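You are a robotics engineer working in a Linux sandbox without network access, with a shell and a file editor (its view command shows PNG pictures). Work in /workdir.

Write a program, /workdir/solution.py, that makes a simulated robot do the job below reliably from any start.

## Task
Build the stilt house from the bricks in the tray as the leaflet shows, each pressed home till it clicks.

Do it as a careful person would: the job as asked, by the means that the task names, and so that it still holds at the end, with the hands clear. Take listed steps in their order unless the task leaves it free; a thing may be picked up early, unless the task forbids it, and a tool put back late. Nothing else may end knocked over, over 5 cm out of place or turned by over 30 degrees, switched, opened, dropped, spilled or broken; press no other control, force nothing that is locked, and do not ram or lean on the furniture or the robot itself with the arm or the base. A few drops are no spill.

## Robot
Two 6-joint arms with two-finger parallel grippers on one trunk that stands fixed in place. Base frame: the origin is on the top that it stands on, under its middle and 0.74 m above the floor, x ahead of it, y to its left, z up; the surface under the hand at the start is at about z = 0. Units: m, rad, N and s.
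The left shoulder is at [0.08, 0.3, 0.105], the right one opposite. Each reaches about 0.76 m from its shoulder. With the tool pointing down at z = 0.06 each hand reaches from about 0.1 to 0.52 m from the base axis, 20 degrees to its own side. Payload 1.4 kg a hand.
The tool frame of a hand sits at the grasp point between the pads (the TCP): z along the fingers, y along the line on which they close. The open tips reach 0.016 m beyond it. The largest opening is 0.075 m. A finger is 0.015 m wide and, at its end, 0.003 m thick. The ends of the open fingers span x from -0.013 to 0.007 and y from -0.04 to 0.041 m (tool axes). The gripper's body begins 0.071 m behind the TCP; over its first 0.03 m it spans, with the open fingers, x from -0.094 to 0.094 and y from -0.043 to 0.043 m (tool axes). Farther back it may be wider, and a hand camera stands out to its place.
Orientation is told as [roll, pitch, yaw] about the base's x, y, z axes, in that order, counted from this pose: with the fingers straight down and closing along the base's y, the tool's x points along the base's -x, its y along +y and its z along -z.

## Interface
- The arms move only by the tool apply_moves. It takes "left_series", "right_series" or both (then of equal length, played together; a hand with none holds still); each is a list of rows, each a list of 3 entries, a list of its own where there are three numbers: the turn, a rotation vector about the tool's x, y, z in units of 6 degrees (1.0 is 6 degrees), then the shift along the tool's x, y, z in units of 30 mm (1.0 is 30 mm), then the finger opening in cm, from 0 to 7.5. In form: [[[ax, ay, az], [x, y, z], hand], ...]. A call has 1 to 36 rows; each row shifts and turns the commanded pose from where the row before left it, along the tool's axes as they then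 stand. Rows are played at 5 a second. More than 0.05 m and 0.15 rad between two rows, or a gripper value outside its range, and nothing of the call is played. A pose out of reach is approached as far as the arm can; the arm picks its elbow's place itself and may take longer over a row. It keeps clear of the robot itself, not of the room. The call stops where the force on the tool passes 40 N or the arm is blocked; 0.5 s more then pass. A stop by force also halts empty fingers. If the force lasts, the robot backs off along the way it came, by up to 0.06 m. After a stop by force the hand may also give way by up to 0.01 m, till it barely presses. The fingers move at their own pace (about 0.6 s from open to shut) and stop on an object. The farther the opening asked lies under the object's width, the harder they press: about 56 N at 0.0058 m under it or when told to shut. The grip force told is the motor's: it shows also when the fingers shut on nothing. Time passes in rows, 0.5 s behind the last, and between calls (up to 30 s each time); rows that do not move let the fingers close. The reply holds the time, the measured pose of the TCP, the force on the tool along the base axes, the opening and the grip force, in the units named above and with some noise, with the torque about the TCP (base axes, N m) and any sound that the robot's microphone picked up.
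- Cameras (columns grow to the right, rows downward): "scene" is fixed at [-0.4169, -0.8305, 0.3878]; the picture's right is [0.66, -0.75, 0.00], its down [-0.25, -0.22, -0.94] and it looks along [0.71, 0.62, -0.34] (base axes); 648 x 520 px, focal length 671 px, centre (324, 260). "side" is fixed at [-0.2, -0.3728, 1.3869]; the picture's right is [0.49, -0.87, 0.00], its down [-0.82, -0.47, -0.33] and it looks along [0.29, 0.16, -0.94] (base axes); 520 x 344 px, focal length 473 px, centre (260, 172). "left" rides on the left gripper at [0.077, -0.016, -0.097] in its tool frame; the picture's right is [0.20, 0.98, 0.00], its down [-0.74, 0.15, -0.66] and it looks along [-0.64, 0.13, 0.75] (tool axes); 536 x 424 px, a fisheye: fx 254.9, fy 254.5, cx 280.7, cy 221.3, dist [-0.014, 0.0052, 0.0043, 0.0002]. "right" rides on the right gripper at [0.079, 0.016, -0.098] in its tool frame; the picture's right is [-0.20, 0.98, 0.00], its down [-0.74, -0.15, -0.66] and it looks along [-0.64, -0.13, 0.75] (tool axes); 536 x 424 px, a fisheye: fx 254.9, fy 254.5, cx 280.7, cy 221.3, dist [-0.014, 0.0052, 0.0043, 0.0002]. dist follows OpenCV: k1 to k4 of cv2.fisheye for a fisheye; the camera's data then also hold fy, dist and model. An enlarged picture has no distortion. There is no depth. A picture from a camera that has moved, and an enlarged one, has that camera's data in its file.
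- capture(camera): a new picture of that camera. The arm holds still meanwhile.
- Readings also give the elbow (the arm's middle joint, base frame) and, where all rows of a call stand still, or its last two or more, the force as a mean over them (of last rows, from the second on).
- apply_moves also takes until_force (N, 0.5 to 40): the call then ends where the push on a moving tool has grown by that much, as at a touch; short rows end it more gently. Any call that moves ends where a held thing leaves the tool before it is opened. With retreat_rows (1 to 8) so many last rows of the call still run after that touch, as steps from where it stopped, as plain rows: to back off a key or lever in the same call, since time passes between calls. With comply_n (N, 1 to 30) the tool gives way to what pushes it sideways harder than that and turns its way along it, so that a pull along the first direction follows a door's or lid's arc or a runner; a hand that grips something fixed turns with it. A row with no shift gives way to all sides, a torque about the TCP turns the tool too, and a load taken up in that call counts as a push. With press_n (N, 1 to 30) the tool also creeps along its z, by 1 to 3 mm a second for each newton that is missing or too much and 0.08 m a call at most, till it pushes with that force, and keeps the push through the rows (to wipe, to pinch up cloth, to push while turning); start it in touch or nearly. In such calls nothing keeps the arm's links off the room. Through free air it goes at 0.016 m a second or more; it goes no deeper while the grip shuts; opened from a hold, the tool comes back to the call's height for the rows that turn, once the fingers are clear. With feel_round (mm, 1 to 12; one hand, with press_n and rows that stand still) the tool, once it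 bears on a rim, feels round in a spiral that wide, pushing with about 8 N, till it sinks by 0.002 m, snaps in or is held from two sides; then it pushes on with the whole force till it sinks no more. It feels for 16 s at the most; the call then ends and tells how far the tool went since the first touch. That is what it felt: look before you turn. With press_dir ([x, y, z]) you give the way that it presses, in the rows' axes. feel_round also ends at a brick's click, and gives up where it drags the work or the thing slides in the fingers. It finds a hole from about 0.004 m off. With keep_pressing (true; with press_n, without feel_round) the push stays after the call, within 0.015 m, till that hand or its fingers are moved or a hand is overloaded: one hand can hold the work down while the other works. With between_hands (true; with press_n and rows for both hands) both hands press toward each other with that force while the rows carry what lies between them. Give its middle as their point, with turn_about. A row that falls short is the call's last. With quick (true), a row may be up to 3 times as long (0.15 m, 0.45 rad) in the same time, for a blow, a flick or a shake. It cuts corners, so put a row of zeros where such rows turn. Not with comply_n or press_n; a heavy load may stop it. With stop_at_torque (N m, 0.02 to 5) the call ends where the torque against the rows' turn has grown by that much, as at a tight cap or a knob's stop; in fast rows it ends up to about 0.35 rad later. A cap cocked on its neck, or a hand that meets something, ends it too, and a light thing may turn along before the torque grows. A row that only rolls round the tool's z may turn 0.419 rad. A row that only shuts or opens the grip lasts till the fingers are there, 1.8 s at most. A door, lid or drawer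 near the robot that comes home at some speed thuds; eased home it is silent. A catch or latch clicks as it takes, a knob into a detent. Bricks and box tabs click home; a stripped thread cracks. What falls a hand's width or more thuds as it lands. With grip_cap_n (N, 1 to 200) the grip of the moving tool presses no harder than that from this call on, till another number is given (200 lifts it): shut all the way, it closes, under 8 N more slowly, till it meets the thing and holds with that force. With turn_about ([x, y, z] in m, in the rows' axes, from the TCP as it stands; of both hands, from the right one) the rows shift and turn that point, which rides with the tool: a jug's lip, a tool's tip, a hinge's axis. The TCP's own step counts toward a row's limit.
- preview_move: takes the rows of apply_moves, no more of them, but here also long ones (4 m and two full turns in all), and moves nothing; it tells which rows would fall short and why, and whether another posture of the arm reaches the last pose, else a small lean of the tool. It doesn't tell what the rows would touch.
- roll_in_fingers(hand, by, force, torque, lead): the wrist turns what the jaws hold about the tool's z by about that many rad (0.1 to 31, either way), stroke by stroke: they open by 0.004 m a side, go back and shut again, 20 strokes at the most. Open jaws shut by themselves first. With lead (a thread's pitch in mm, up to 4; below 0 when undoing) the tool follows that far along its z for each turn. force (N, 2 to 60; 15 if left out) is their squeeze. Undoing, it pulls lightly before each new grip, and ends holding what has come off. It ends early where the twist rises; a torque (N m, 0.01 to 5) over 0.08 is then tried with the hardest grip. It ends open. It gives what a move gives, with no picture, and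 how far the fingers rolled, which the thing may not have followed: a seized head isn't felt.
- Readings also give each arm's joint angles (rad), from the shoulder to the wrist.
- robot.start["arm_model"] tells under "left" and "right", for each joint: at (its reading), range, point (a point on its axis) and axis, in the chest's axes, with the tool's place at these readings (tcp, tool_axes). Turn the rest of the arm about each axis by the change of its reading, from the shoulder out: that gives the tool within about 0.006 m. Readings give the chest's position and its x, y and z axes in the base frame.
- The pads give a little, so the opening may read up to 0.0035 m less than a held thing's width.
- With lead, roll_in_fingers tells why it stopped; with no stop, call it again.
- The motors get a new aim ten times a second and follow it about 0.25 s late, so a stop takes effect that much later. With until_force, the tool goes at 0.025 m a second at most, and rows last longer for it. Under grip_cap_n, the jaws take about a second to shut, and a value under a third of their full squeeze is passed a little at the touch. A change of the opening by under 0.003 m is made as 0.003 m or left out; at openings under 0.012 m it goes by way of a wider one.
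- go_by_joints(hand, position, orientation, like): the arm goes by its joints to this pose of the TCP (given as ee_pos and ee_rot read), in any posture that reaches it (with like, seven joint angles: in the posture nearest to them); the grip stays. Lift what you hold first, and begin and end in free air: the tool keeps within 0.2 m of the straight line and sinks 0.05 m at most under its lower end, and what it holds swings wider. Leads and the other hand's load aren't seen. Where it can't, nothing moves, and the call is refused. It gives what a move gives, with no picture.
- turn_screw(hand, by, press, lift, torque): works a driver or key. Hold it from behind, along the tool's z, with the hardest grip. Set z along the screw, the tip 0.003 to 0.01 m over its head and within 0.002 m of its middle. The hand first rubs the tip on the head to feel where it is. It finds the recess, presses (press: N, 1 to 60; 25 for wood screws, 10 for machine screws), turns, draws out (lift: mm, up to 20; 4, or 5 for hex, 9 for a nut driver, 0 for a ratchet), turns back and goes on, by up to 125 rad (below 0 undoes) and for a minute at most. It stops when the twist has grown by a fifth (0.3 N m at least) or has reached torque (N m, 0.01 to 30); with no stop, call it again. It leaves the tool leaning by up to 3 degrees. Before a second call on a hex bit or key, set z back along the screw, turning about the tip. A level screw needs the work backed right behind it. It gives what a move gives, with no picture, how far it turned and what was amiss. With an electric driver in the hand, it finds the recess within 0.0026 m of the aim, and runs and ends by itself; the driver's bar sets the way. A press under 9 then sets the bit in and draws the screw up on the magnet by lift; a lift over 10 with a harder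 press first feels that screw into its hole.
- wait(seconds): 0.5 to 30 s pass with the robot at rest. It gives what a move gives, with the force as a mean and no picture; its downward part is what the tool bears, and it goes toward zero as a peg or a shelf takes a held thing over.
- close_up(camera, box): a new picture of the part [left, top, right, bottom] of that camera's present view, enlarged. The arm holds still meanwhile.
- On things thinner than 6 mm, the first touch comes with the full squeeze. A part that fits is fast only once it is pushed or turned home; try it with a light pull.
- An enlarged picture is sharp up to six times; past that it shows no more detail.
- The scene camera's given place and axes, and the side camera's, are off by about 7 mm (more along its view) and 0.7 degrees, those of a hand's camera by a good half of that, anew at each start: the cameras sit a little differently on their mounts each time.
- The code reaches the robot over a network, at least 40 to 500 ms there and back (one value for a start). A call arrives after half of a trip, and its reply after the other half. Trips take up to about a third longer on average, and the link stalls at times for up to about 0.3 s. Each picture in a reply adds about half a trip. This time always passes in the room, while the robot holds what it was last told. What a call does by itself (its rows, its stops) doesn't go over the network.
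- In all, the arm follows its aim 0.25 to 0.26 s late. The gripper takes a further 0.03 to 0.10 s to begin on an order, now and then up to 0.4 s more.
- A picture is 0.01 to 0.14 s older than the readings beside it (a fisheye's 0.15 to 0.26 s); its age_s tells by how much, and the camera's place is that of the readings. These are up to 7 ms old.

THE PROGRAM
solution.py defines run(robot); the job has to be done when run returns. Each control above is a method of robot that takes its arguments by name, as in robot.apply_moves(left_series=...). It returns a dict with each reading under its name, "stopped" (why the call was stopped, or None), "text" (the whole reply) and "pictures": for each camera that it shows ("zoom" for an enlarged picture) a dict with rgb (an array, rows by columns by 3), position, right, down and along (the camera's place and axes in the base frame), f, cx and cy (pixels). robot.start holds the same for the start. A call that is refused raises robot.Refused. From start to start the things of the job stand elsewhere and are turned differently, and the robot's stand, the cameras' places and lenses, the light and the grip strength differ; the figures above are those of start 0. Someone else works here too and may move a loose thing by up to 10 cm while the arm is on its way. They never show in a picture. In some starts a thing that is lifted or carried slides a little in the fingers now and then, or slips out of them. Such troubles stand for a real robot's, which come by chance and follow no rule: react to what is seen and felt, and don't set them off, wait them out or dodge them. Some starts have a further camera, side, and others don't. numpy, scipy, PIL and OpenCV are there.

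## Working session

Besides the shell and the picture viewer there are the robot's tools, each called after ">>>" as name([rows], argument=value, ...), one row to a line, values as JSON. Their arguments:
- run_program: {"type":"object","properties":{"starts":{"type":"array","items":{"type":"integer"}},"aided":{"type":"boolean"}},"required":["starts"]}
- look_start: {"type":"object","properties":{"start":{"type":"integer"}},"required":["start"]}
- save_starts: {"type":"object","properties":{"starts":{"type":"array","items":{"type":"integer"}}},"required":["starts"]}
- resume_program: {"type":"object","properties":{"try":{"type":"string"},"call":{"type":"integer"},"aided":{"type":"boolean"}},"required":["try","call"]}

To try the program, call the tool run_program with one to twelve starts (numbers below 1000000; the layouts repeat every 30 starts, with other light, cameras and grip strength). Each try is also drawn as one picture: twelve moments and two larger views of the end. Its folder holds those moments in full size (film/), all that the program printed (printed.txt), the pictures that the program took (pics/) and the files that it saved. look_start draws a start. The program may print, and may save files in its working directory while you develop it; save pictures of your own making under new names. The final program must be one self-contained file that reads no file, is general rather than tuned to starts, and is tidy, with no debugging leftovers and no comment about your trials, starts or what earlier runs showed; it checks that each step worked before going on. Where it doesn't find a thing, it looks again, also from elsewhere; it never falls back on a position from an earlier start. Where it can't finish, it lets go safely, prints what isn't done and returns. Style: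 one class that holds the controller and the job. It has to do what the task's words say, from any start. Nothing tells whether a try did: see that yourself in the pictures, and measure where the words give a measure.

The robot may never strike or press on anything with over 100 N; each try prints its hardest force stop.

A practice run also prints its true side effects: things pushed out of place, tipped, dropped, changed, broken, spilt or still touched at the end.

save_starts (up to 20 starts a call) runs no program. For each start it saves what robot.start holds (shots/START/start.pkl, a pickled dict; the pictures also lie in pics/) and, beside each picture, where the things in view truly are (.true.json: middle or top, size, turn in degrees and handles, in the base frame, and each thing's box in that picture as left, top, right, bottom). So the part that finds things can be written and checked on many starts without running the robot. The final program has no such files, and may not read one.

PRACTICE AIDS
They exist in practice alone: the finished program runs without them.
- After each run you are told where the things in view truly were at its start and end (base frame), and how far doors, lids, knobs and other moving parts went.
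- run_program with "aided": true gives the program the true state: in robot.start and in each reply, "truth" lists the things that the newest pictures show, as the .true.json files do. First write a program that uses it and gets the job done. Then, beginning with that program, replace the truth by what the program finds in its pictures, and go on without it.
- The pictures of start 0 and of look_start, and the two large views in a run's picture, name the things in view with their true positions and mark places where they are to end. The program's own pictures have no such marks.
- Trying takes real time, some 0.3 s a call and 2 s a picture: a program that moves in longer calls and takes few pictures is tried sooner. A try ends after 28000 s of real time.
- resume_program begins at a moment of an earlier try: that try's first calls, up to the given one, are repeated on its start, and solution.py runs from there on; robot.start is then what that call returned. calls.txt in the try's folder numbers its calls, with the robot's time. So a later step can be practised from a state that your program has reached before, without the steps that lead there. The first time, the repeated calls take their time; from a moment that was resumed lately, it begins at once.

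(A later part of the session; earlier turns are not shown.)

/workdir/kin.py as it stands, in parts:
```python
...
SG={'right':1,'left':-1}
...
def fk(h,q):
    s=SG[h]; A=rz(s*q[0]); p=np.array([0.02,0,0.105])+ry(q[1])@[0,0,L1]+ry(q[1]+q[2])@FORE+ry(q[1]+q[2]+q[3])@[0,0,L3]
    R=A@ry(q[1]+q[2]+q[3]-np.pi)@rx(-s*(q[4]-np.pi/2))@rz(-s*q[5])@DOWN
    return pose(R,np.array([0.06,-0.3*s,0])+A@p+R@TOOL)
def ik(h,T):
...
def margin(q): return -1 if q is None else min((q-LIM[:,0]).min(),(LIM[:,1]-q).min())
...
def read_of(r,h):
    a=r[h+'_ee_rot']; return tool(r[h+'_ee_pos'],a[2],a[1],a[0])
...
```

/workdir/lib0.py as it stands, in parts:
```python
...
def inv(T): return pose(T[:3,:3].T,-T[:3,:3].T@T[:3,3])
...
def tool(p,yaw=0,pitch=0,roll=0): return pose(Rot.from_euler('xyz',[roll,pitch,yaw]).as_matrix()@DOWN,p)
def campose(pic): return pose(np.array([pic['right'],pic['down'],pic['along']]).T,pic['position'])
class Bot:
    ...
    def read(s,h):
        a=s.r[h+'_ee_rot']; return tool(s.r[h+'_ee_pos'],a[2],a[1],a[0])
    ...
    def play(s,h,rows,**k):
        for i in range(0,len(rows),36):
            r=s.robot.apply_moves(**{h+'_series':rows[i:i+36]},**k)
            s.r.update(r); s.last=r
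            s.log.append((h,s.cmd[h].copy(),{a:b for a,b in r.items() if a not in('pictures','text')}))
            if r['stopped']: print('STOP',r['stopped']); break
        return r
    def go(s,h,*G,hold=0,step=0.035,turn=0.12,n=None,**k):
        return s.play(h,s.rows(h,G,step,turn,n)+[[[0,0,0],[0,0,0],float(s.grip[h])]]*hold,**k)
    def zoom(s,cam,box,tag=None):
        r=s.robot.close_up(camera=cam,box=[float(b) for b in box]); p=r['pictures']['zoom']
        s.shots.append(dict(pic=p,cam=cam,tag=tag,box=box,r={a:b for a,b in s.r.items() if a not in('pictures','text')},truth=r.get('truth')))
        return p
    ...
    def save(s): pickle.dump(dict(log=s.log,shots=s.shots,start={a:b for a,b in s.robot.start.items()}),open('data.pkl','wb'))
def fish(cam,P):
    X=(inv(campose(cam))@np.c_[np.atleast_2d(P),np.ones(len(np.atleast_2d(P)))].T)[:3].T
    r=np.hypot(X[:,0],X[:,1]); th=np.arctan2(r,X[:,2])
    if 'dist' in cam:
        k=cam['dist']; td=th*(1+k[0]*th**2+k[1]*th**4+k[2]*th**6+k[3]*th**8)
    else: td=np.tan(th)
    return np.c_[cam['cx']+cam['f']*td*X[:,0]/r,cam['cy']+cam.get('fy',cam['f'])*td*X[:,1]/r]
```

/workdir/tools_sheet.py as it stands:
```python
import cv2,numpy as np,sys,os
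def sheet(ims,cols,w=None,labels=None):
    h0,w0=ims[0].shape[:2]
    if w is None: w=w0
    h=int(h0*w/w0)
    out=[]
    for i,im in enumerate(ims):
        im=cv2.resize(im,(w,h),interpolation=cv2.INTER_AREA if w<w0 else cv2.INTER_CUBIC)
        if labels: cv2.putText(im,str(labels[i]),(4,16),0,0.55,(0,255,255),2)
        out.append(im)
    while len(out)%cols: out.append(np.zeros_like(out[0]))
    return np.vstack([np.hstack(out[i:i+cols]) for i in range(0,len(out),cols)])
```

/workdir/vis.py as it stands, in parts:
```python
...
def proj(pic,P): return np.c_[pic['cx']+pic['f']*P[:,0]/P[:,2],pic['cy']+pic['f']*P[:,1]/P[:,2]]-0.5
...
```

```bash
cd /workdir; cat $(ls -d runs/* | tail -1)/printed.txt
```

```text
gbj      t  1.1 [-3.6  3.4  2.5] [ 9.0 24.0 -2.1] dq [  6.4   8.0 -13.8  29.8  -9.2   8.4] [ 1.3  0.4  1.5]
0.8755824565887451 441]
right_ee_pos: [0.2964, -0.2966, 0.1225]
right_ee_rot: [0.009, 0.024, -0.002]
right_ft_force: [1.3, 0.4, 1.5]
right_torque: [0.04, 0.05, -0.01]
right_width: 0.0751
right_grasp_force: 0.1
right_joint angles: [0.007, 0.054, 0.0, 1.785, 1.328, 1.562, 0.009]
right_elbow: [0.0939, -0.3001, 0.369]
chest position: [-0.0, -0.0001, 0.1049]
chest axes: [[1.0, 0.0, 0.0], [0.0, 1.0, 0.0], [0.0, 0.0, 1.0]]
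gbj      t  1.9 [ 1.2  3.1  1.3] [ 9.0  4.0 -0.0] dq [  5.6   8.1 -12.9   8.8  -9.0   5.6] [ 1.5  0.6  0.7]
wait     t  5.5 [ 1.1  3.0  1.2] [ 9.0  5.0 -2.0] dq [  4.9   8.6 -12.9   9.2  -9.0   6.9] [ 2.3  2.5  1.5]
move     t  8.2 [ 0.2  2.3  0.8] [  8.1   9.1  18.2] dq [  6.5  10.3 -11.7  11.0  -7.4 -11.7] [ 3.3 -0.2  1.7]
 hold    t  9.0 [ 0.5  1.8  0.7] [  8.4   7.7  14.2] dq [  4.0  10.0 -11.2   9.4  -7.9 -10.2] [ 2.6  0.7  1.5]
 hold    t  9.8 [ 0.5  1.8  0.7] [  8.4   7.7  14.2] dq [  4.0  10.0 -11.2   9.4  -7.9 -10.2] [ 2.9  0.3  0.2]
 hold    t 10.6 [ 0.5  1.8  0.7] [  8.4   7.7  14.2] dq [  4.0  10.0 -11.2   9.4  -7.9 -10.2] [ 2.6  0.1  0.1]
move     t 13.6 [-1.6 -0.7  0.7] [ 14.4  -6.0 -21.2] dq [ -7.4 -17.8  17.0 -11.2 -10.0  13.8] [-4.3 -2.5 -1.3]
 dith1   t 16.4 [-2.2 -1.8  0.5] [ 0.0  0.0 -5.2] dq [ -2.4 -10.6  10.9  -0.3   0.0   2.9] [-3.6 -0.5 -0.8]
move     t 20.8 [ 1.7  1.7 -2.7] [-2.5  5.3 17.9] dq [  4.7  16.9  -7.0  -4.1   0.3 -13.2] [ 2.4  2.3  0.9]
 dith2   t 23.9 [-0.2  0.4 -1.9] [-4.1  6.4 -1.1] dq [ 2.1  7.1  0.6 -0.1  1.3  3.2] [ 1.4  0.4 -0.3]
move     t 27.9 [-5.0  0.9 -0.1] [-9.3  9.7 -5.4] dq [  5.0 -12.2  15.2   4.8  10.9  10.5] [-3.3  2.7 -0.9]
 fb      t 28.7 [-0.8  0.1  0.1] [-1.2  2.5 -0.5] dq [ 0.6 -1.0  1.0  2.2  1.7  1.1] [-3.7  2.0 -1.1]
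 fb      t 29.5 [-0.7  0.3  0.1] [ 0.7  1.9 -0.5] dq [ 0.3 -1.0  1.0  1.9 -0.3  0.7] [-3.5  1.3 -2.6]
 fb      t 30.3 [ 0.9  0.1  0.4] [-0.3 -0.9  1.5] dq [ 1.1  2.3 -4.5  1.1  0.1 -0.4] [-3.3  1.6 -1.8]
 fb      t 31.1 [ 1.3 -0.1  0.3] [-0.3 -0.9  1.5] dq [ 0.7  4.0 -6.0  1.0  0.1 -0.8] [-2.3  1.8 -1.5]
 fb      t 31.8 [ 1.6 -0.4  0.4] [-1.0 -2.8  1.5] dq [ 0.1  3.5 -6.1 -0.3  0.4 -1.4] [-1.9  0.4  0.6]
move     t 34.2 [ 1.3 -0.7  5.2] [  7.5 -13.8   0.0] dq [ -5.6 -11.7  -9.7   6.5  -4.8  -5.6] [ 0.4 -0.6  1.3]
 hold    t 35.0 [ 1.5 -0.6  4.7] [  7.5 -13.8   0.0] dq [ -5.4 -10.7  -8.9   4.7  -4.7  -5.4] [ 1.1 -0.4  1.9]
 hold    t 35.8 [ 1.5 -0.5  4.7] [  7.5 -13.8   0.0] dq [ -5.1 -10.6  -8.9   4.7  -4.7  -5.0] [ 0.7 -0.3  1.8]
 hold    t 36.5 [ 1.3 -0.4  4.5] [  7.5 -13.8   0.0] dq [ -4.6 -11.2  -7.5   3.8  -4.7  -4.6] [ 0.4 -1.2  2.0]
move     t 39.5 [ 4.6  2.6 -0.6] [ -0.1  -5.4 -11.8] dq [ 9.8 13.5 -9.9 -9.0 -0.0 21.6] [ 2.8  1.1  0.1]
 dith1   t 42.3 [ 1.5  0.9 -0.5] [ 0.4  4.5  1.2] dq [ 4.3 10.1 -5.8  0.2 -0.3  3.1] [ 3.1  0.5  0.6]
move     t 44.3 [-3.0 -0.6 -1.7] [  5.3  -4.6 -19.3] dq [ -4.9 -14.7  20.3 -11.1  -4.2  14.4] [-2.5 -1.0 -1.9]
 dith2   t 47.5 [-2.3  0.2 -1.6] [-0.6  7.0 -0.3] dq [ 1.8 -1.8  9.0 -0.2 -1.0  2.1] [-1.1  0.2 -0.2]
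move     t 51.7 [-5.6 -3.0 -0.2] [-1.9 10.0  9.6] dq [ -3.8 -13.7  17.8   6.0  -0.8 -13.4] [-4.1 -1.7 -1.2]
 fb      t 52.4 [ 0.1 -0.5 -0.3] [ 2.0  2.0 -4.4] dq [-3.6  0.9  0.7 -0.2 -2.5  0.8] [-3.0 -2.2 -0.4]
 fb      t 53.2 [ 0.3  0.6 -0.0] [ 2.0 -0.0 -0.4] dq [ 0.6  1.0 -1.0 -0.6 -1.9  1.0] [-3.4 -1.9 -2.1]
 fb      t 54.0 [ 0.3  0.8  0.1] [ 2.0 -0.0 -0.4] dq [ 1.3  1.2 -1.6 -0.2 -1.9  1.6] [-2.9 -0.7 -0.9]
 fb      t 54.8 [ 0.3  0.7  0.2] [ 2.0 -0.0 -0.4] dq [ 0.9  1.1 -1.8  0.2 -1.9  1.3] [-1.7 -1.1 -0.7]
 fb      t 55.6 [ 0.5  0.3  0.2] [ 2.0 -0.0 -2.4] dq [-0.8  1.3 -2.1  0.2 -1.9  1.6] [-2.1 -0.3 -1.0]
move     t 57.3 [ 1.0 -1.1 -0.4] [-2.4 12.4 12.7] dq [ -4.5  14.9 -10.6   8.2  -1.8 -17.2] [ 2.6 -0.2  1.4]
 hold    t 58.1 [ 1.6 -0.4 -1.2] [-0.5 11.2  5.6] dq [ -4.7  16.1  -8.7   3.3  -3.2 -10.4] [ 4.0  1.2  1.4]
 hold    t 58.9 [ 1.6 -0.4 -1.2] [-0.5 11.2  5.6] dq [ -4.7  16.1  -8.7   3.3  -3.2 -10.4] [ 3.6  0.7  0.6]
 hold    t 59.7 [ 1.5 -0.4 -1.2] [-0.5 11.2  5.6] dq [ -4.6  15.8  -8.4   3.3  -3.2 -10.2] [ 3.4  0.7  0.5]
move     t 61.5 [-1.2 -1.5 -1.5] [ 6.7 -4.4  4.3] dq [ -4.8 -12.0  18.4 -13.2  -4.3  -9.1] [-3.2 -1.8 -1.6]
 dith1   t 64.2 [-2.6 -2.2 -0.8] [ 0.2  3.0  0.3] dq [-3.9 -9.7 14.3 -1.9 -1.4 -4.2] [-3.5 -1.3 -2.5]
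move     t 66.6 [ 1.2  1.3 -2.0] [-7.6 14.8 -6.8] dq [ 7.6 19.2 -9.6  5.6  6.9 14.4] [ 2.6  0.7  1.2]
 dith2   t 69.8 [-0.1 -0.7 -2.1] [-1.2  8.2  0.1] dq [-1.8  7.8  1.6 -1.2  1.0 -1.9] [ 0.2  0.7  1.1]
move     t 72.4 [-5.4 -4.2  0.1] [  0.5  10.8   2.2] dq [ -6.4 -16.7  19.9   6.1  -5.5  -8.7] [-3.5 -3.7 -1.5]
 fb      t 73.2 [-0.6  1.0 -0.4] [ 3.8  1.3  7.2] dq [ 2.9 -0.4  1.9 -2.2 -4.0 -4.3] [-2.8 -1.8 -1.7]
 fb      t 74.0 [ 0.2  0.7  0.1] [ 1.0 -2.8 -1.8] dq [ 1.9 -1.0  0.1 -2.1  0.5  3.7] [-3.4 -1.8 -1.6]
 fb      t 74.7 [ 1.1  0.8  0.1] [-1.2 -2.5 -2.8] dq [ 1.6  3.4 -4.6 -0.4  2.3  4.4] [-4.0 -2.7 -1.8]
 fb      t 75.5 [ 1.3  0.8  0.1] [-0.6 -4.4 -2.8] dq [ 1.5  2.2 -3.6 -2.2  2.6  4.3] [-1.3 -1.5 -1.5]
 fb      t 76.3 [ 1.6  0.4  0.3] [ 1.3 -3.8 -4.8] dq [-1.5  2.0 -4.2 -1.7  0.7  3.3] [-0.6 -0.5  0.9]
```

```bash
cd /workdir
cat > solution.py <<'E'
import sys; sys.path.insert(0,'/workdir')
from kin import *
def run(robot):
    b=Bot(robot); sc=robot.start['pictures']['scene']; truth=robot.start['truth']
    g=np.array([t['centre'] for t in truth if 'green' in t['name']][0])
    def jgo(h,G,hold=1):
        q0=ik(h,b.cmd[h]); q1=ik(h,G); n=int(np.ceil(np.abs(q1-q0).max()/0.075))+2
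        while True:
            rows=b.rows(h,[fk(h,q0+(q1-q0)*(1-np.cos(np.pi*i/n))/2) for i in range(1,n+1)],n=1)
            if max(np.linalg.norm(r[0]) for r in rows)<1.4 and max(np.linalg.norm(r[1]) for r in rows)<1.5: break
            b.cmd[h]=fk(h,q0); n+=2
        b.play(h,rows+[[[0,0,0],[0,0,0],b.grip[h]]]*hold)
    rng=np.random.default_rng(1)
    for h in('right','left'):
        s=SG[h]; mount=inv(b.read(h))@campose(robot.start['pictures'][h]); fe=dict(robot.start['pictures'][h])
        def box_of(P,rad):
            C=b.read(h)@mount
            c=dict(fe,position=C[:3,3],right=C[:3,0],down=C[:3,1],along=C[:3,2])
            u=fish(c,P)[0]; d=np.linalg.norm(np.array(P)-C[:3,3]); w=255*rad/d
            return np.clip([u[0]-w,u[1]-w,u[0]+w,u[1]+w],0,[536,424,536,424])
        r=robot.go_by_joints(hand=h,position=list(b.r[h+'_ee_pos']),orientation=[0,0,0]); b.cmd[h]=tool(b.r[h+'_ee_pos']); b.r.update(r)
        jgo(h,tool([0.08,-0.55*s,0.1],-1.6*s))
        for w in(7.5,6,4.5,3,1.5,0):
            b.grip[h]=w; b.go(h,b.cmd[h],hold=3)
            b.zoom(h,[170,120,400,350],('fing',w))
        b.grip[h]=7.5
        if h=='right':
            v=np.array([0.16,-0.55])-sc['position'][:2]; a=np.arctan2(v[1],v[0])
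            for yaw in(a-np.pi/2,a-np.pi,a-np.pi*.75,a):
                P=np.array([0.16,-0.55,0.16]); G=tool(P,yaw)
                if margin(ik(h,G))<0.02: continue
                jgo(h,G,3); u=fish(sc,P+[0,0,0.03])[0]; d=np.linalg.norm(P-sc['position']); w=sc['f']*0.085/d
                b.zoom('scene',np.clip([u[0]-w*1.25,u[1]-w,u[0]+w*1.25,u[1]+w],0,[648,520,648,520]),('grip',yaw))
        jgo(h,tool([0.3,-0.3*s,0.13]))
        k=0
        while k<(26 if h=='right' else 12):
            if h=='right':
                P=np.r_[g[:2]+[rng.uniform(-.13,-.02),rng.uniform(-.15,.12)],rng.uniform(0.07,0.16)]; yaw=rng.uniform(-1.2,1.8)
            else:
                P=np.r_[rng.uniform(.2,.32),rng.uniform(-.08,.12),rng.uniform(0.1,0.17)]; yaw=rng.uniform(-2.6,-.6)
            G=tool(P,yaw,rng.uniform(-.2,.2),rng.uniform(-.15,.15))
            X=inv(G@mount)@np.r_[g,1]
            if margin(ik(h,G))<0.05 or X[2]<np.linalg.norm(X[:3])*np.cos(0.6) or X[1]>0.1*X[2]: continue
            k+=1; jgo(h,G,2); b.zoom(h,box_of(g,0.085),('plate',))
        jgo(h,tool([0.25,-0.45*s,0.14],-.5*s))
    b.save()
E
```

```text
(no output)
```

>>> run_program(starts=[0,18,10], aided=true)

```text
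start 0: the program ran to its end; ended at 221 s after 116 calls; force stops 0; side effects: none; picture: runs/008_start0/film.png
truly, at the start (base frame, m): green base plate middle [0.324, -0.205, 0.009], turned 77.0 degrees; brown two-by-two brick middle [0.226, -0.62, 0.012], turned 90.0 degrees; brown two-by-two brick middle [0.189, -0.429, 0.016], turned -92.0 degrees; brown two-by-two brick middle [0.252, -0.016, 0.016], turned 84.0 degrees; brown two-by-two brick middle [0.252, -0.554, 0.016], turned -5.0 degrees; beige three-by-six building plate middle [0.317, -0.492, 0.009], turned 92.0 degrees; beige three-by-six building plate middle [0.353, 0.087, 0.009], turned 78.0 degrees; white one-by-four window frame middle [0.203, 0.049, 0.025], turned 159.0 degrees; white one-by-four window frame middle [0.205, -0.365, 0.025], turned -104.0 degrees; yellow one-by-four window frame middle [0.259, 0.198, 0.021], turned -50.0 degrees; yellow one-by-four window frame middle [0.387, -0.014, 0.025], turned 72.0 degrees; red three-by-four sloped brick middle [0.318, -0.387, 0.016], turned -177.0 degrees; red three-by-four sloped brick middle [0.318, -0.038, 0.016], turned 3.0 degrees; black two-by-four building plate middle [0.081, -0.537, 0.005], turned -162.0 degrees; grey two-by-two sloped brick middle [0.377, -0.525, 0.016], turned 14.0 degrees; blue two-by-two brick middle [0.233, 0.12, 0.016], turned 104.0 degrees
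truly, at the end (base frame, m): green base plate middle [0.324, -0.205, 0.009], turned 77.0 degrees; brown two-by-two brick middle [0.226, -0.62, 0.012], turned 90.0 degrees; brown two-by-two brick middle [0.189, -0.429, 0.016], turned -92.0 degrees; brown two-by-two brick middle [0.252, -0.016, 0.016], turned 84.0 degrees; brown two-by-two brick middle [0.252, -0.554, 0.016], turned -5.0 degrees; beige three-by-six building plate middle [0.317, -0.492, 0.009], turned 92.0 degrees; beige three-by-six building plate middle [0.353, 0.087, 0.009], turned 78.0 degrees; white one-by-four window frame middle [0.203, 0.049, 0.025], turned 159.0 degrees; white one-by-four window frame middle [0.205, -0.365, 0.025], turned -104.0 degrees; yellow one-by-four window frame middle [0.259, 0.198, 0.021], turned -50.0 degrees; yellow one-by-four window frame middle [0.387, -0.014, 0.025], turned 72.0 degrees; red three-by-four sloped brick middle [0.318, -0.387, 0.016], turned -177.0 degrees; red three-by-four sloped brick middle [0.318, -0.038, 0.016], turned 3.0 degrees; black two-by-four building plate middle [0.081, -0.537, 0.005], turned -162.0 degrees; grey two-by-two sloped brick middle [0.377, -0.525, 0.016], turned 14.0 degrees; blue two-by-two brick middle [0.233, 0.12, 0.016], turned 104.0 degrees

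start 18: the program ran to its end; ended at 247 s after 114 calls; force stops 0; side effects: none; picture: runs/008_start18/film.png
truly, at the start (base frame, m): green base plate middle [0.329, -0.165, 0.009], turned 54.0 degrees; brown two-by-two brick middle [0.351, -0.589, 0.012], turned -140.0 degrees; brown two-by-two brick middle [0.291, -0.399, 0.016], turned 142.0 degrees; brown two-by-two brick middle [0.302, 0.0, 0.016], turned 88.0 degrees; brown two-by-two brick middle [0.435, -0.445, 0.016], turned -139.0 degrees; beige three-by-six building plate middle [0.367, -0.442, 0.009], turned 92.0 degrees; beige three-by-six building plate middle [0.37, 0.121, 0.009], turned -89.0 degrees; white one-by-four window frame middle [0.117, 0.087, 0.021], turned -29.0 degrees; white one-by-four window frame middle [0.339, -0.341, 0.025], turned -152.0 degrees; yellow one-by-four window frame middle [0.29, 0.149, 0.025], turned 45.0 degrees; yellow one-by-four window frame middle [0.276, 0.24, 0.021], turned -104.0 degrees; red three-by-four sloped brick middle [0.422, -0.311, 0.016], turned -12.0 degrees; red three-by-four sloped brick middle [0.401, -0.01, 0.016], turned 145.0 degrees; black two-by-four building plate middle [0.133, -0.471, 0.005], turned -89.0 degrees; grey two-by-two sloped brick middle [0.306, -0.486, 0.016], turned 90.0 degrees; blue two-by-two brick middle [0.435, 0.089, 0.016], turned 44.0 degrees
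truly, at the end (base frame, m): green base plate middle [0.329, -0.165, 0.009], turned 54.0 degrees; brown two-by-two brick middle [0.351, -0.589, 0.012], turned -140.0 degrees; brown two-by-two brick middle [0.291, -0.399, 0.016], turned 142.0 degrees; brown two-by-two brick middle [0.302, 0.0, 0.016], turned 88.0 degrees; brown two-by-two brick middle [0.435, -0.445, 0.016], turned -139.0 degrees; beige three-by-six building plate middle [0.367, -0.442, 0.009], turned 92.0 degrees; beige three-by-six building plate middle [0.37, 0.121, 0.009], turned -89.0 degrees; white one-by-four window frame middle [0.117, 0.087, 0.021], turned -29.0 degrees; white one-by-four window frame middle [0.339, -0.341, 0.025], turned -152.0 degrees; yellow one-by-four window frame middle [0.29, 0.149, 0.025], turned 45.0 degrees; yellow one-by-four window frame middle [0.276, 0.24, 0.021], turned -104.0 degrees; red three-by-four sloped brick middle [0.422, -0.311, 0.016], turned -12.0 degrees; red three-by-four sloped brick middle [0.401, -0.01, 0.016], turned 145.0 degrees; black two-by-four building plate middle [0.133, -0.471, 0.005], turned -89.0 degrees; grey two-by-two sloped brick middle [0.306, -0.486, 0.016], turned 90.0 degrees; blue two-by-two brick middle [0.435, 0.089, 0.016], turned 44.0 degrees

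start 10: the program ran to its end; ended at 237 s after 114 calls; force stops 0; side effects: none; picture: runs/008_start10/film.png
truly, at the start (base frame, m): green base plate middle [0.37, -0.131, 0.009], turned 132.0 degrees; brown two-by-two brick middle [0.29, -0.509, 0.016], turned 15.0 degrees; brown two-by-two brick middle [0.436, -0.393, 0.016], turned -86.0 degrees; brown two-by-two brick middle [0.429, 0.022, 0.016], turned -32.0 degrees; brown two-by-two brick middle [0.237, -0.323, 0.016], turned -82.0 degrees; beige three-by-six building plate middle [0.373, -0.483, 0.009], turned -5.0 degrees; beige three-by-six building plate middle [0.37, 0.121, 0.009], turned -89.0 degrees; white one-by-four window frame middle [0.103, 0.073, 0.021], turned 154.0 degrees; white one-by-four window frame middle [0.313, -0.401, 0.025], turned -87.0 degrees; yellow one-by-four window frame middle [0.284, 0.064, 0.025], turned -126.0 degrees; yellow one-by-four window frame middle [0.231, 0.138, 0.025], turned 87.0 degrees; red three-by-four sloped brick middle [0.41, -0.326, 0.016], turned 107.0 degrees; red three-by-four sloped brick middle [0.368, 0.012, 0.016], turned 3.0 degrees; black two-by-four building plate middle [0.135, -0.468, 0.005], turned -76.0 degrees; grey two-by-two sloped brick middle [0.271, -0.447, 0.016], turned 101.0 degrees; blue two-by-two brick middle [0.43, 0.075, 0.016], turned -175.0 degrees
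truly, at the end (base frame, m): green base plate middle [0.37, -0.131, 0.009], turned 132.0 degrees; brown two-by-two brick middle [0.29, -0.509, 0.016], turned 15.0 degrees; brown two-by-two brick middle [0.436, -0.393, 0.016], turned -86.0 degrees; brown two-by-two brick middle [0.429, 0.022, 0.016], turned -32.0 degrees; brown two-by-two brick middle [0.237, -0.323, 0.016], turned -82.0 degrees; beige three-by-six building plate middle [0.373, -0.483, 0.009], turned -5.0 degrees; beige three-by-six building plate middle [0.37, 0.121, 0.009], turned -89.0 degrees; white one-by-four window frame middle [0.103, 0.073, 0.021], turned 154.0 degrees; white one-by-four window frame middle [0.313, -0.401, 0.025], turned -87.0 degrees; yellow one-by-four window frame middle [0.284, 0.064, 0.025], turned -126.0 degrees; yellow one-by-four window frame middle [0.231, 0.138, 0.025], turned 87.0 degrees; red three-by-four sloped brick middle [0.41, -0.326, 0.016], turned 107.0 degrees; red three-by-four sloped brick middle [0.368, 0.012, 0.016], turned 3.0 degrees; black two-by-four building plate middle [0.135, -0.468, 0.005], turned -76.0 degrees; grey two-by-two sloped brick middle [0.271, -0.447, 0.016], turned 101.0 degrees; blue two-by-two brick middle [0.43, 0.075, 0.016], turned -175.0 degrees
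```

```bash
cd /workdir; stat -c '%y %n' runs/008*/solution.py runs/008*/data.pkl; python3 - <<'E'
from kin import *
from tools_sheet import sheet
from vis import proj,xf
ims=[]
for st in(18,10):
  d=pickle.load(open(f'runs/008_start{st}/data.pkl','rb'))
  for s in d['shots']:
    if s['tag'][0]=='grip':
        p=s['pic']; im=(255*(p['rgb'][...,::-1]/255.)**.5).astype('uint8').copy()
        T=inv(campose(p))@read_of(s['r'],'right')
        ims.append(im); print(st,s['tag'],p['f']/T[2,3]/1000,inv(T)[:3,3].round(3))
cv2.imwrite('v/a.png',sheet(ims[:6],3))
E
```

```text
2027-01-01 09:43:09.808923664 +0000 runs/008_start0/solution.py
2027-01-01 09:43:09.486617093 +0000 runs/008_start10/solution.py
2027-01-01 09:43:09.630810805 +0000 runs/008_start18/solution.py
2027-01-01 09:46:29.986817423 +0000 runs/008_start0/data.pkl
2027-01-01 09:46:45.942818006 +0000 runs/008_start10/data.pkl
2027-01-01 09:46:52.442818244 +0000 runs/008_start18/data.pkl
18 ('grip', np.float64(-0.3536072049718135)) 3.060403939539524 [-0.008 -0.495 -0.245]
18 ('grip', np.float64(-1.92440353176671)) 3.0490429631160803 [-0.5   -0.005 -0.24 ]
18 ('grip', np.float64(-1.1390053683692618)) 3.0608573310439366 [-0.362 -0.343 -0.238]
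10 ('grip', np.float64(-0.04265995391963262)) 3.0886327284760906 [-0.004 -0.412 -0.274]
10 ('grip', np.float64(-1.6134562807145292)) 3.088954167962151 [-0.422 -0.006 -0.255]
10 ('grip', np.float64(-0.8280581173170809)) 3.0892782227271023 [-0.302 -0.292 -0.258]
```

View /workdir/v/a.png

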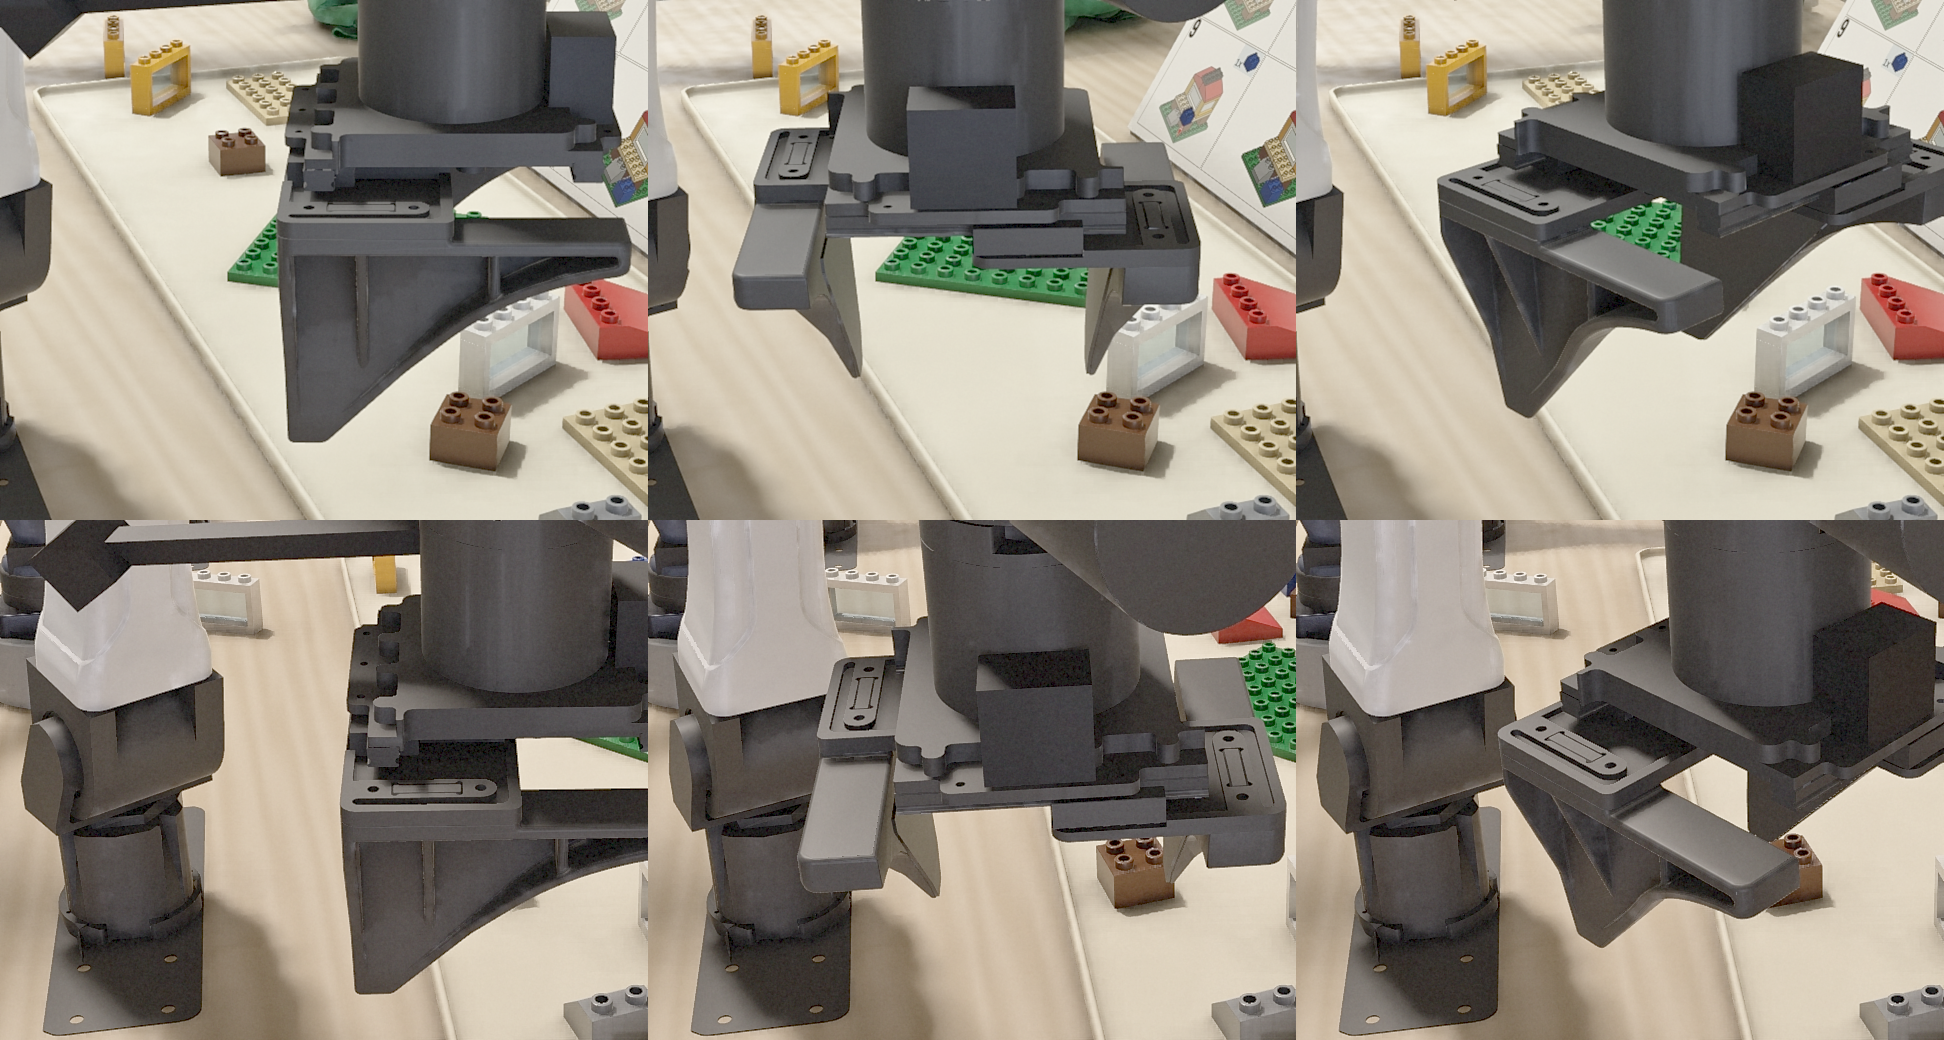

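```bash
cd /workdir; cat > t3.py <<'E'
from kin import *
from tools_sheet import sheet
from vis import proj,xf
from scipy.ndimage import map_coordinates
np.set_printoptions(precision=1,suppress=True,linewidth=200)
ims=[];out=[]
for st in(0,18,10):
  d=pickle.load(open(f'runs/008_start{st}/data.pkl','rb'))
  for h in('right','left'):
    S=[s for s in d['shots'] if s['tag'][0]=='fing' and s['cam']==h]
    ang=np.radians(np.arange(30,62,.25)); ty=np.linspace(-.75,.75,1500)   # epipolar angle from +z towards -x ; tan along y
    rec=[];W=[]
    for s in S:
        p=s['pic']; M=inv(read_of(s['r'],h))@campose(p)
        D=np.stack(np.broadcast_arrays(-np.sin(ang)[:,None],ty[None],np.cos(ang)[:,None]),-1)@M[:3,:3]
        u=proj(p,D.reshape(-1,3)).reshape(len(ang),-1,2).astype('f')
        rec.append(cv2.remap(p['rgb'],u[...,0],u[...,1],cv2.INTER_LINEAR,borderValue=(255,255,255))); W.append(s['r'][h+'_width'])
    print(st,h,M[:3,3]*1000,np.array(W)*1000)
    out.append((st,h,M,ang,ty,rec,W))
    if st==18: ims+= [cv2.resize(r[...,::-1],(900,330)) for r in rec[::2]]
pickle.dump(out,open('v/fing.pkl','wb'))
cv2.imwrite('v/a.png',sheet([(255*(i/255.)**.6).astype('uint8') for i in ims],2))
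E
python3 t3.py
```

```text
0 right [ 79.3  16.1 -98.6] [75.1 59.8 44.9 29.9 15.   0. ]
0 left [ 77.7 -16.3 -96.7] [75.1 59.8 44.9 29.9 15.   0. ]
18 right [ 78.3  16.7 -98.6] [75.  60.1 45.  30.  15.   0. ]
18 left [ 78.2 -16.1 -97.8] [75.  60.1 45.  30.  15.   0. ]
10 right [ 78.7  16.5 -98.7] [75. 60. 45. 30. 15.  0.]
10 left [ 78.7 -15.8 -97.5] [75. 60. 45. 30. 15.  0.]
```

View /workdir/v/a.png

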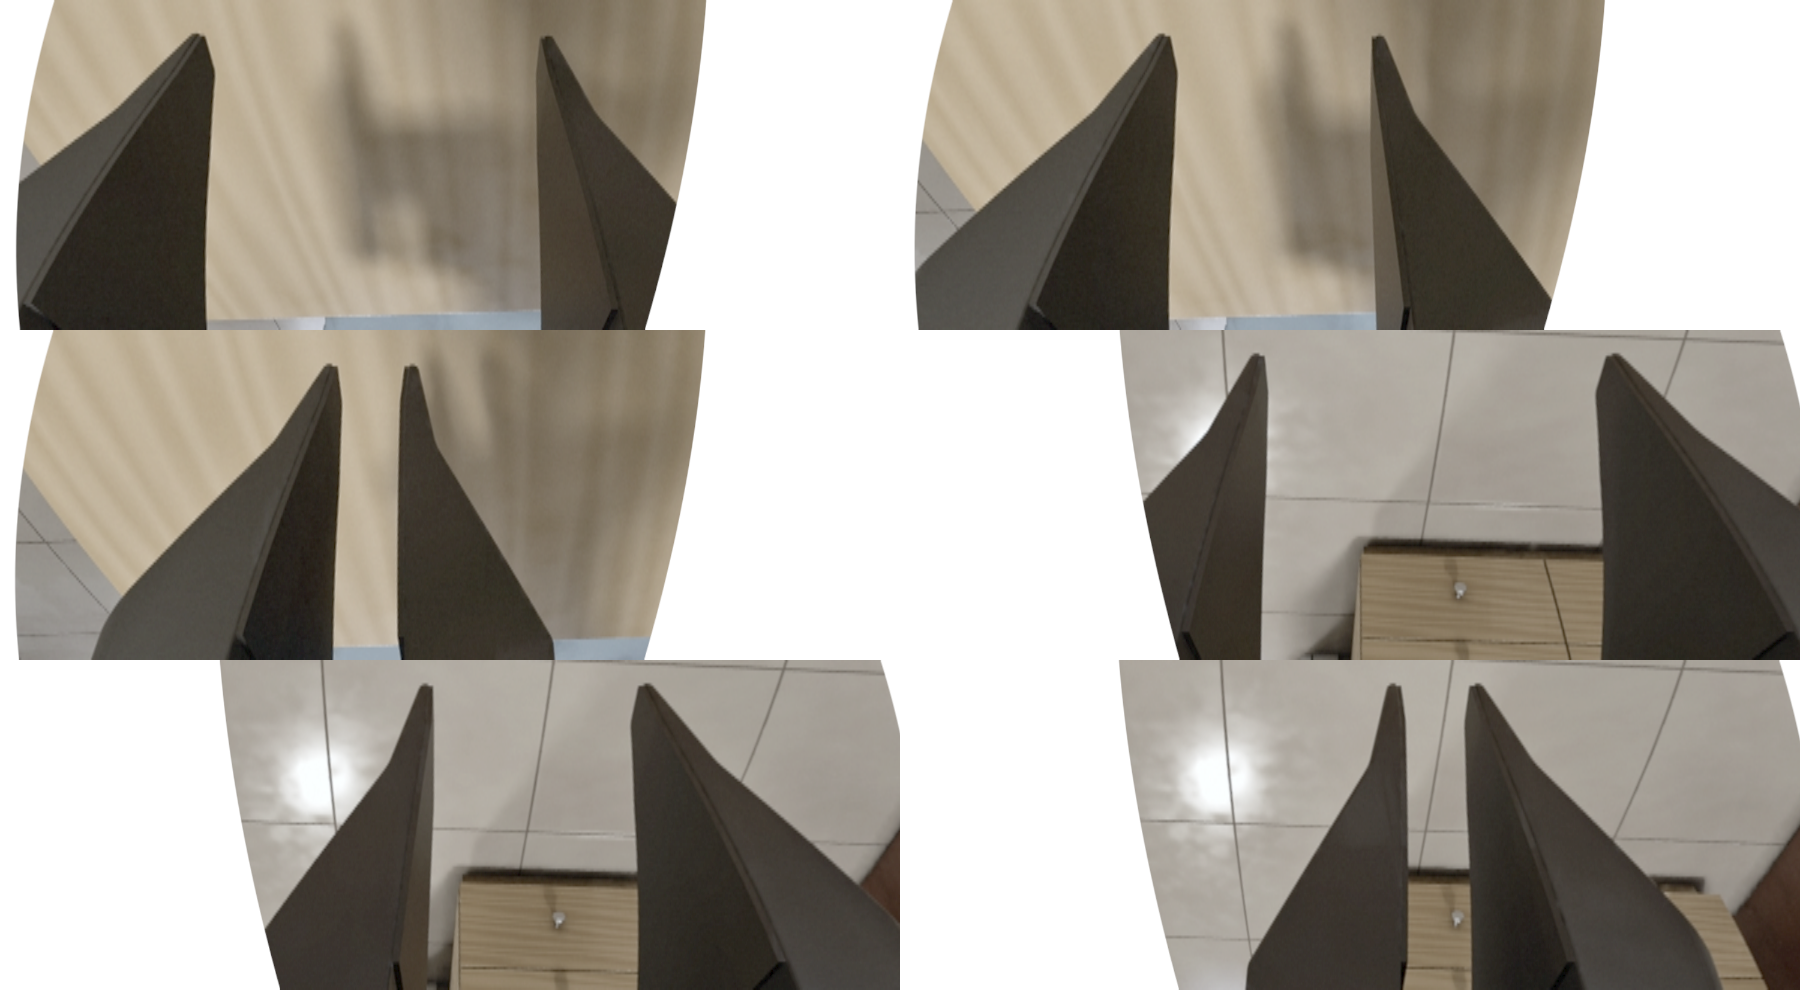

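```bash
cd /workdir; cat > t4.py <<'E'
import pickle,numpy as np,cv2
np.set_printoptions(precision=1,suppress=True,linewidth=200)
out=pickle.load(open('v/fing.pkl','rb'))
allo=[];alli=[]
for st,h,M,ang,ty,rec,W in out:
    sg=1 if h=='right' else -1
    tips=[]; rows={}
    for r,w in zip(rec[:5],W):
        g=cv2.GaussianBlur(r.astype('f').mean(2),(0,0),.6); dark=g<0.62*np.median(g[:8,500:1000])
        n,lab,stt,_=cv2.connectedComponentsWithStats(dark[:110].astype('uint8'))
        ids=sorted(np.argsort(-stt[1:,4])[:2]+1,key=lambda i:stt[i,0])
        for side,i in zip((-1,1),ids):
            m=lab==i; top=np.flatnonzero(m.any(1))[0]
            for k in range(top,110):
                c=np.flatnonzero(m[k]); rows.setdefault((side,k-top),[]).append((w,ty[c[0]],ty[c[-1]],ang[k]))
            tips.append((side*w/2,ty[np.flatnonzero(m[top+1])].mean(),ang[top]))
    tips=np.array(tips); A=np.c_[tips[:,0],np.sign(tips[:,0]),np.ones(len(tips))]; x=np.linalg.lstsq(A,tips[:,1],rcond=None)[0]
    D=1/x[0]; a=tips[:,2].mean(); tip=M[:3,3]+np.array([-np.sin(a)*D,x[2]*D,np.cos(a)*D])
    print(st,h,'tip',tip*1000,'half',x[1]*D*1000,'slope',np.degrees(np.polyfit(tips[:,1],tips[:,2],1)[0]))
    C=M[:3,3]-(tip-[0.0055,0,0.016])
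    o=[];inn=[]
    for k in (2,6,12,20,28,36,48,60,72,84):
        # far finger (away from camera) shows its inner/back edge and outer/front edge
        R=np.array(rows[(-sg,k)]); yo=R[:,1] if sg==1 else R[:,2]; yi=R[:,2] if sg==1 else R[:,1]; a=R[:,3].mean()
        for y,L in((yo,o),(yi,inn)):
            ok=np.abs(y)<.68
            s_,c_=np.polyfit(-sg*R[ok,0]/2,y[ok],1); D=1/s_
            L.append((C+[-np.sin(a)*D,c_*D,np.cos(a)*D])*[1000,-1000*sg,1000])
    allo.append(o); alli.append(inn)
print(np.c_[np.median(allo,0),np.std(allo,0),np.median(alli,0),np.std(alli,0)])
E
python3 t4.py
```

```text
0 right tip [8.9 1.7 9.8] half 1.4819460720793955 slope -5.11464008963837Traceback (most recent call last):
  File "/workdir/t4.py", line 15, in <module>
    c=np.flatnonzero(m[k]); rows.setdefault((side,k-top),[]).append((w,ty[c[0]],ty[c[-1]],ang[k]))
                                                                          ~^^^
IndexError: index 0 is out of bounds for axis 0 with size 0
```

```bash
cd /workdir; sed -i 's/dark=g<0.62\*np.median(g\[:8,500:1000\])/dark=g<(np.median(g[:8,500:1000])*.3+.7*np.percentile(g[30:60],12)+12)/; s/c=np.flatnonzero(m\[k\]); rows/c=np.flatnonzero(m[k])\n                if len(c): rows/' t4.py; sed -i 's/^for st,h,M,ang,ty,rec,W in out:/for st,h,M,ang,ty,rec,W in out:\n    rec=[cv2.GaussianBlur(r,(0,0),.1) for r in rec]/' t4.py; python3 - <<'E'
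import pickle,numpy as np,cv2
out=pickle.load(open('/workdir/v/fing.pkl','rb'))
cv2.imwrite('/workdir/v/a.png',np.vstack([np.hstack([cv2.resize(o[5][k][...,::-1],(750,192)) for k in(0,3)]) for o in out]))
for o in out: print([int(np.percentile(o[5][0].mean(2)[30:60],p)) for p in(3,10,20,50)])
E
```

```text
[14, 20, 54, 127]
[14, 18, 33, 126]
[12, 19, 59, 109]
[14, 21, 27, 125]
[11, 13, 30, 87]
[13, 18, 96, 115]
```

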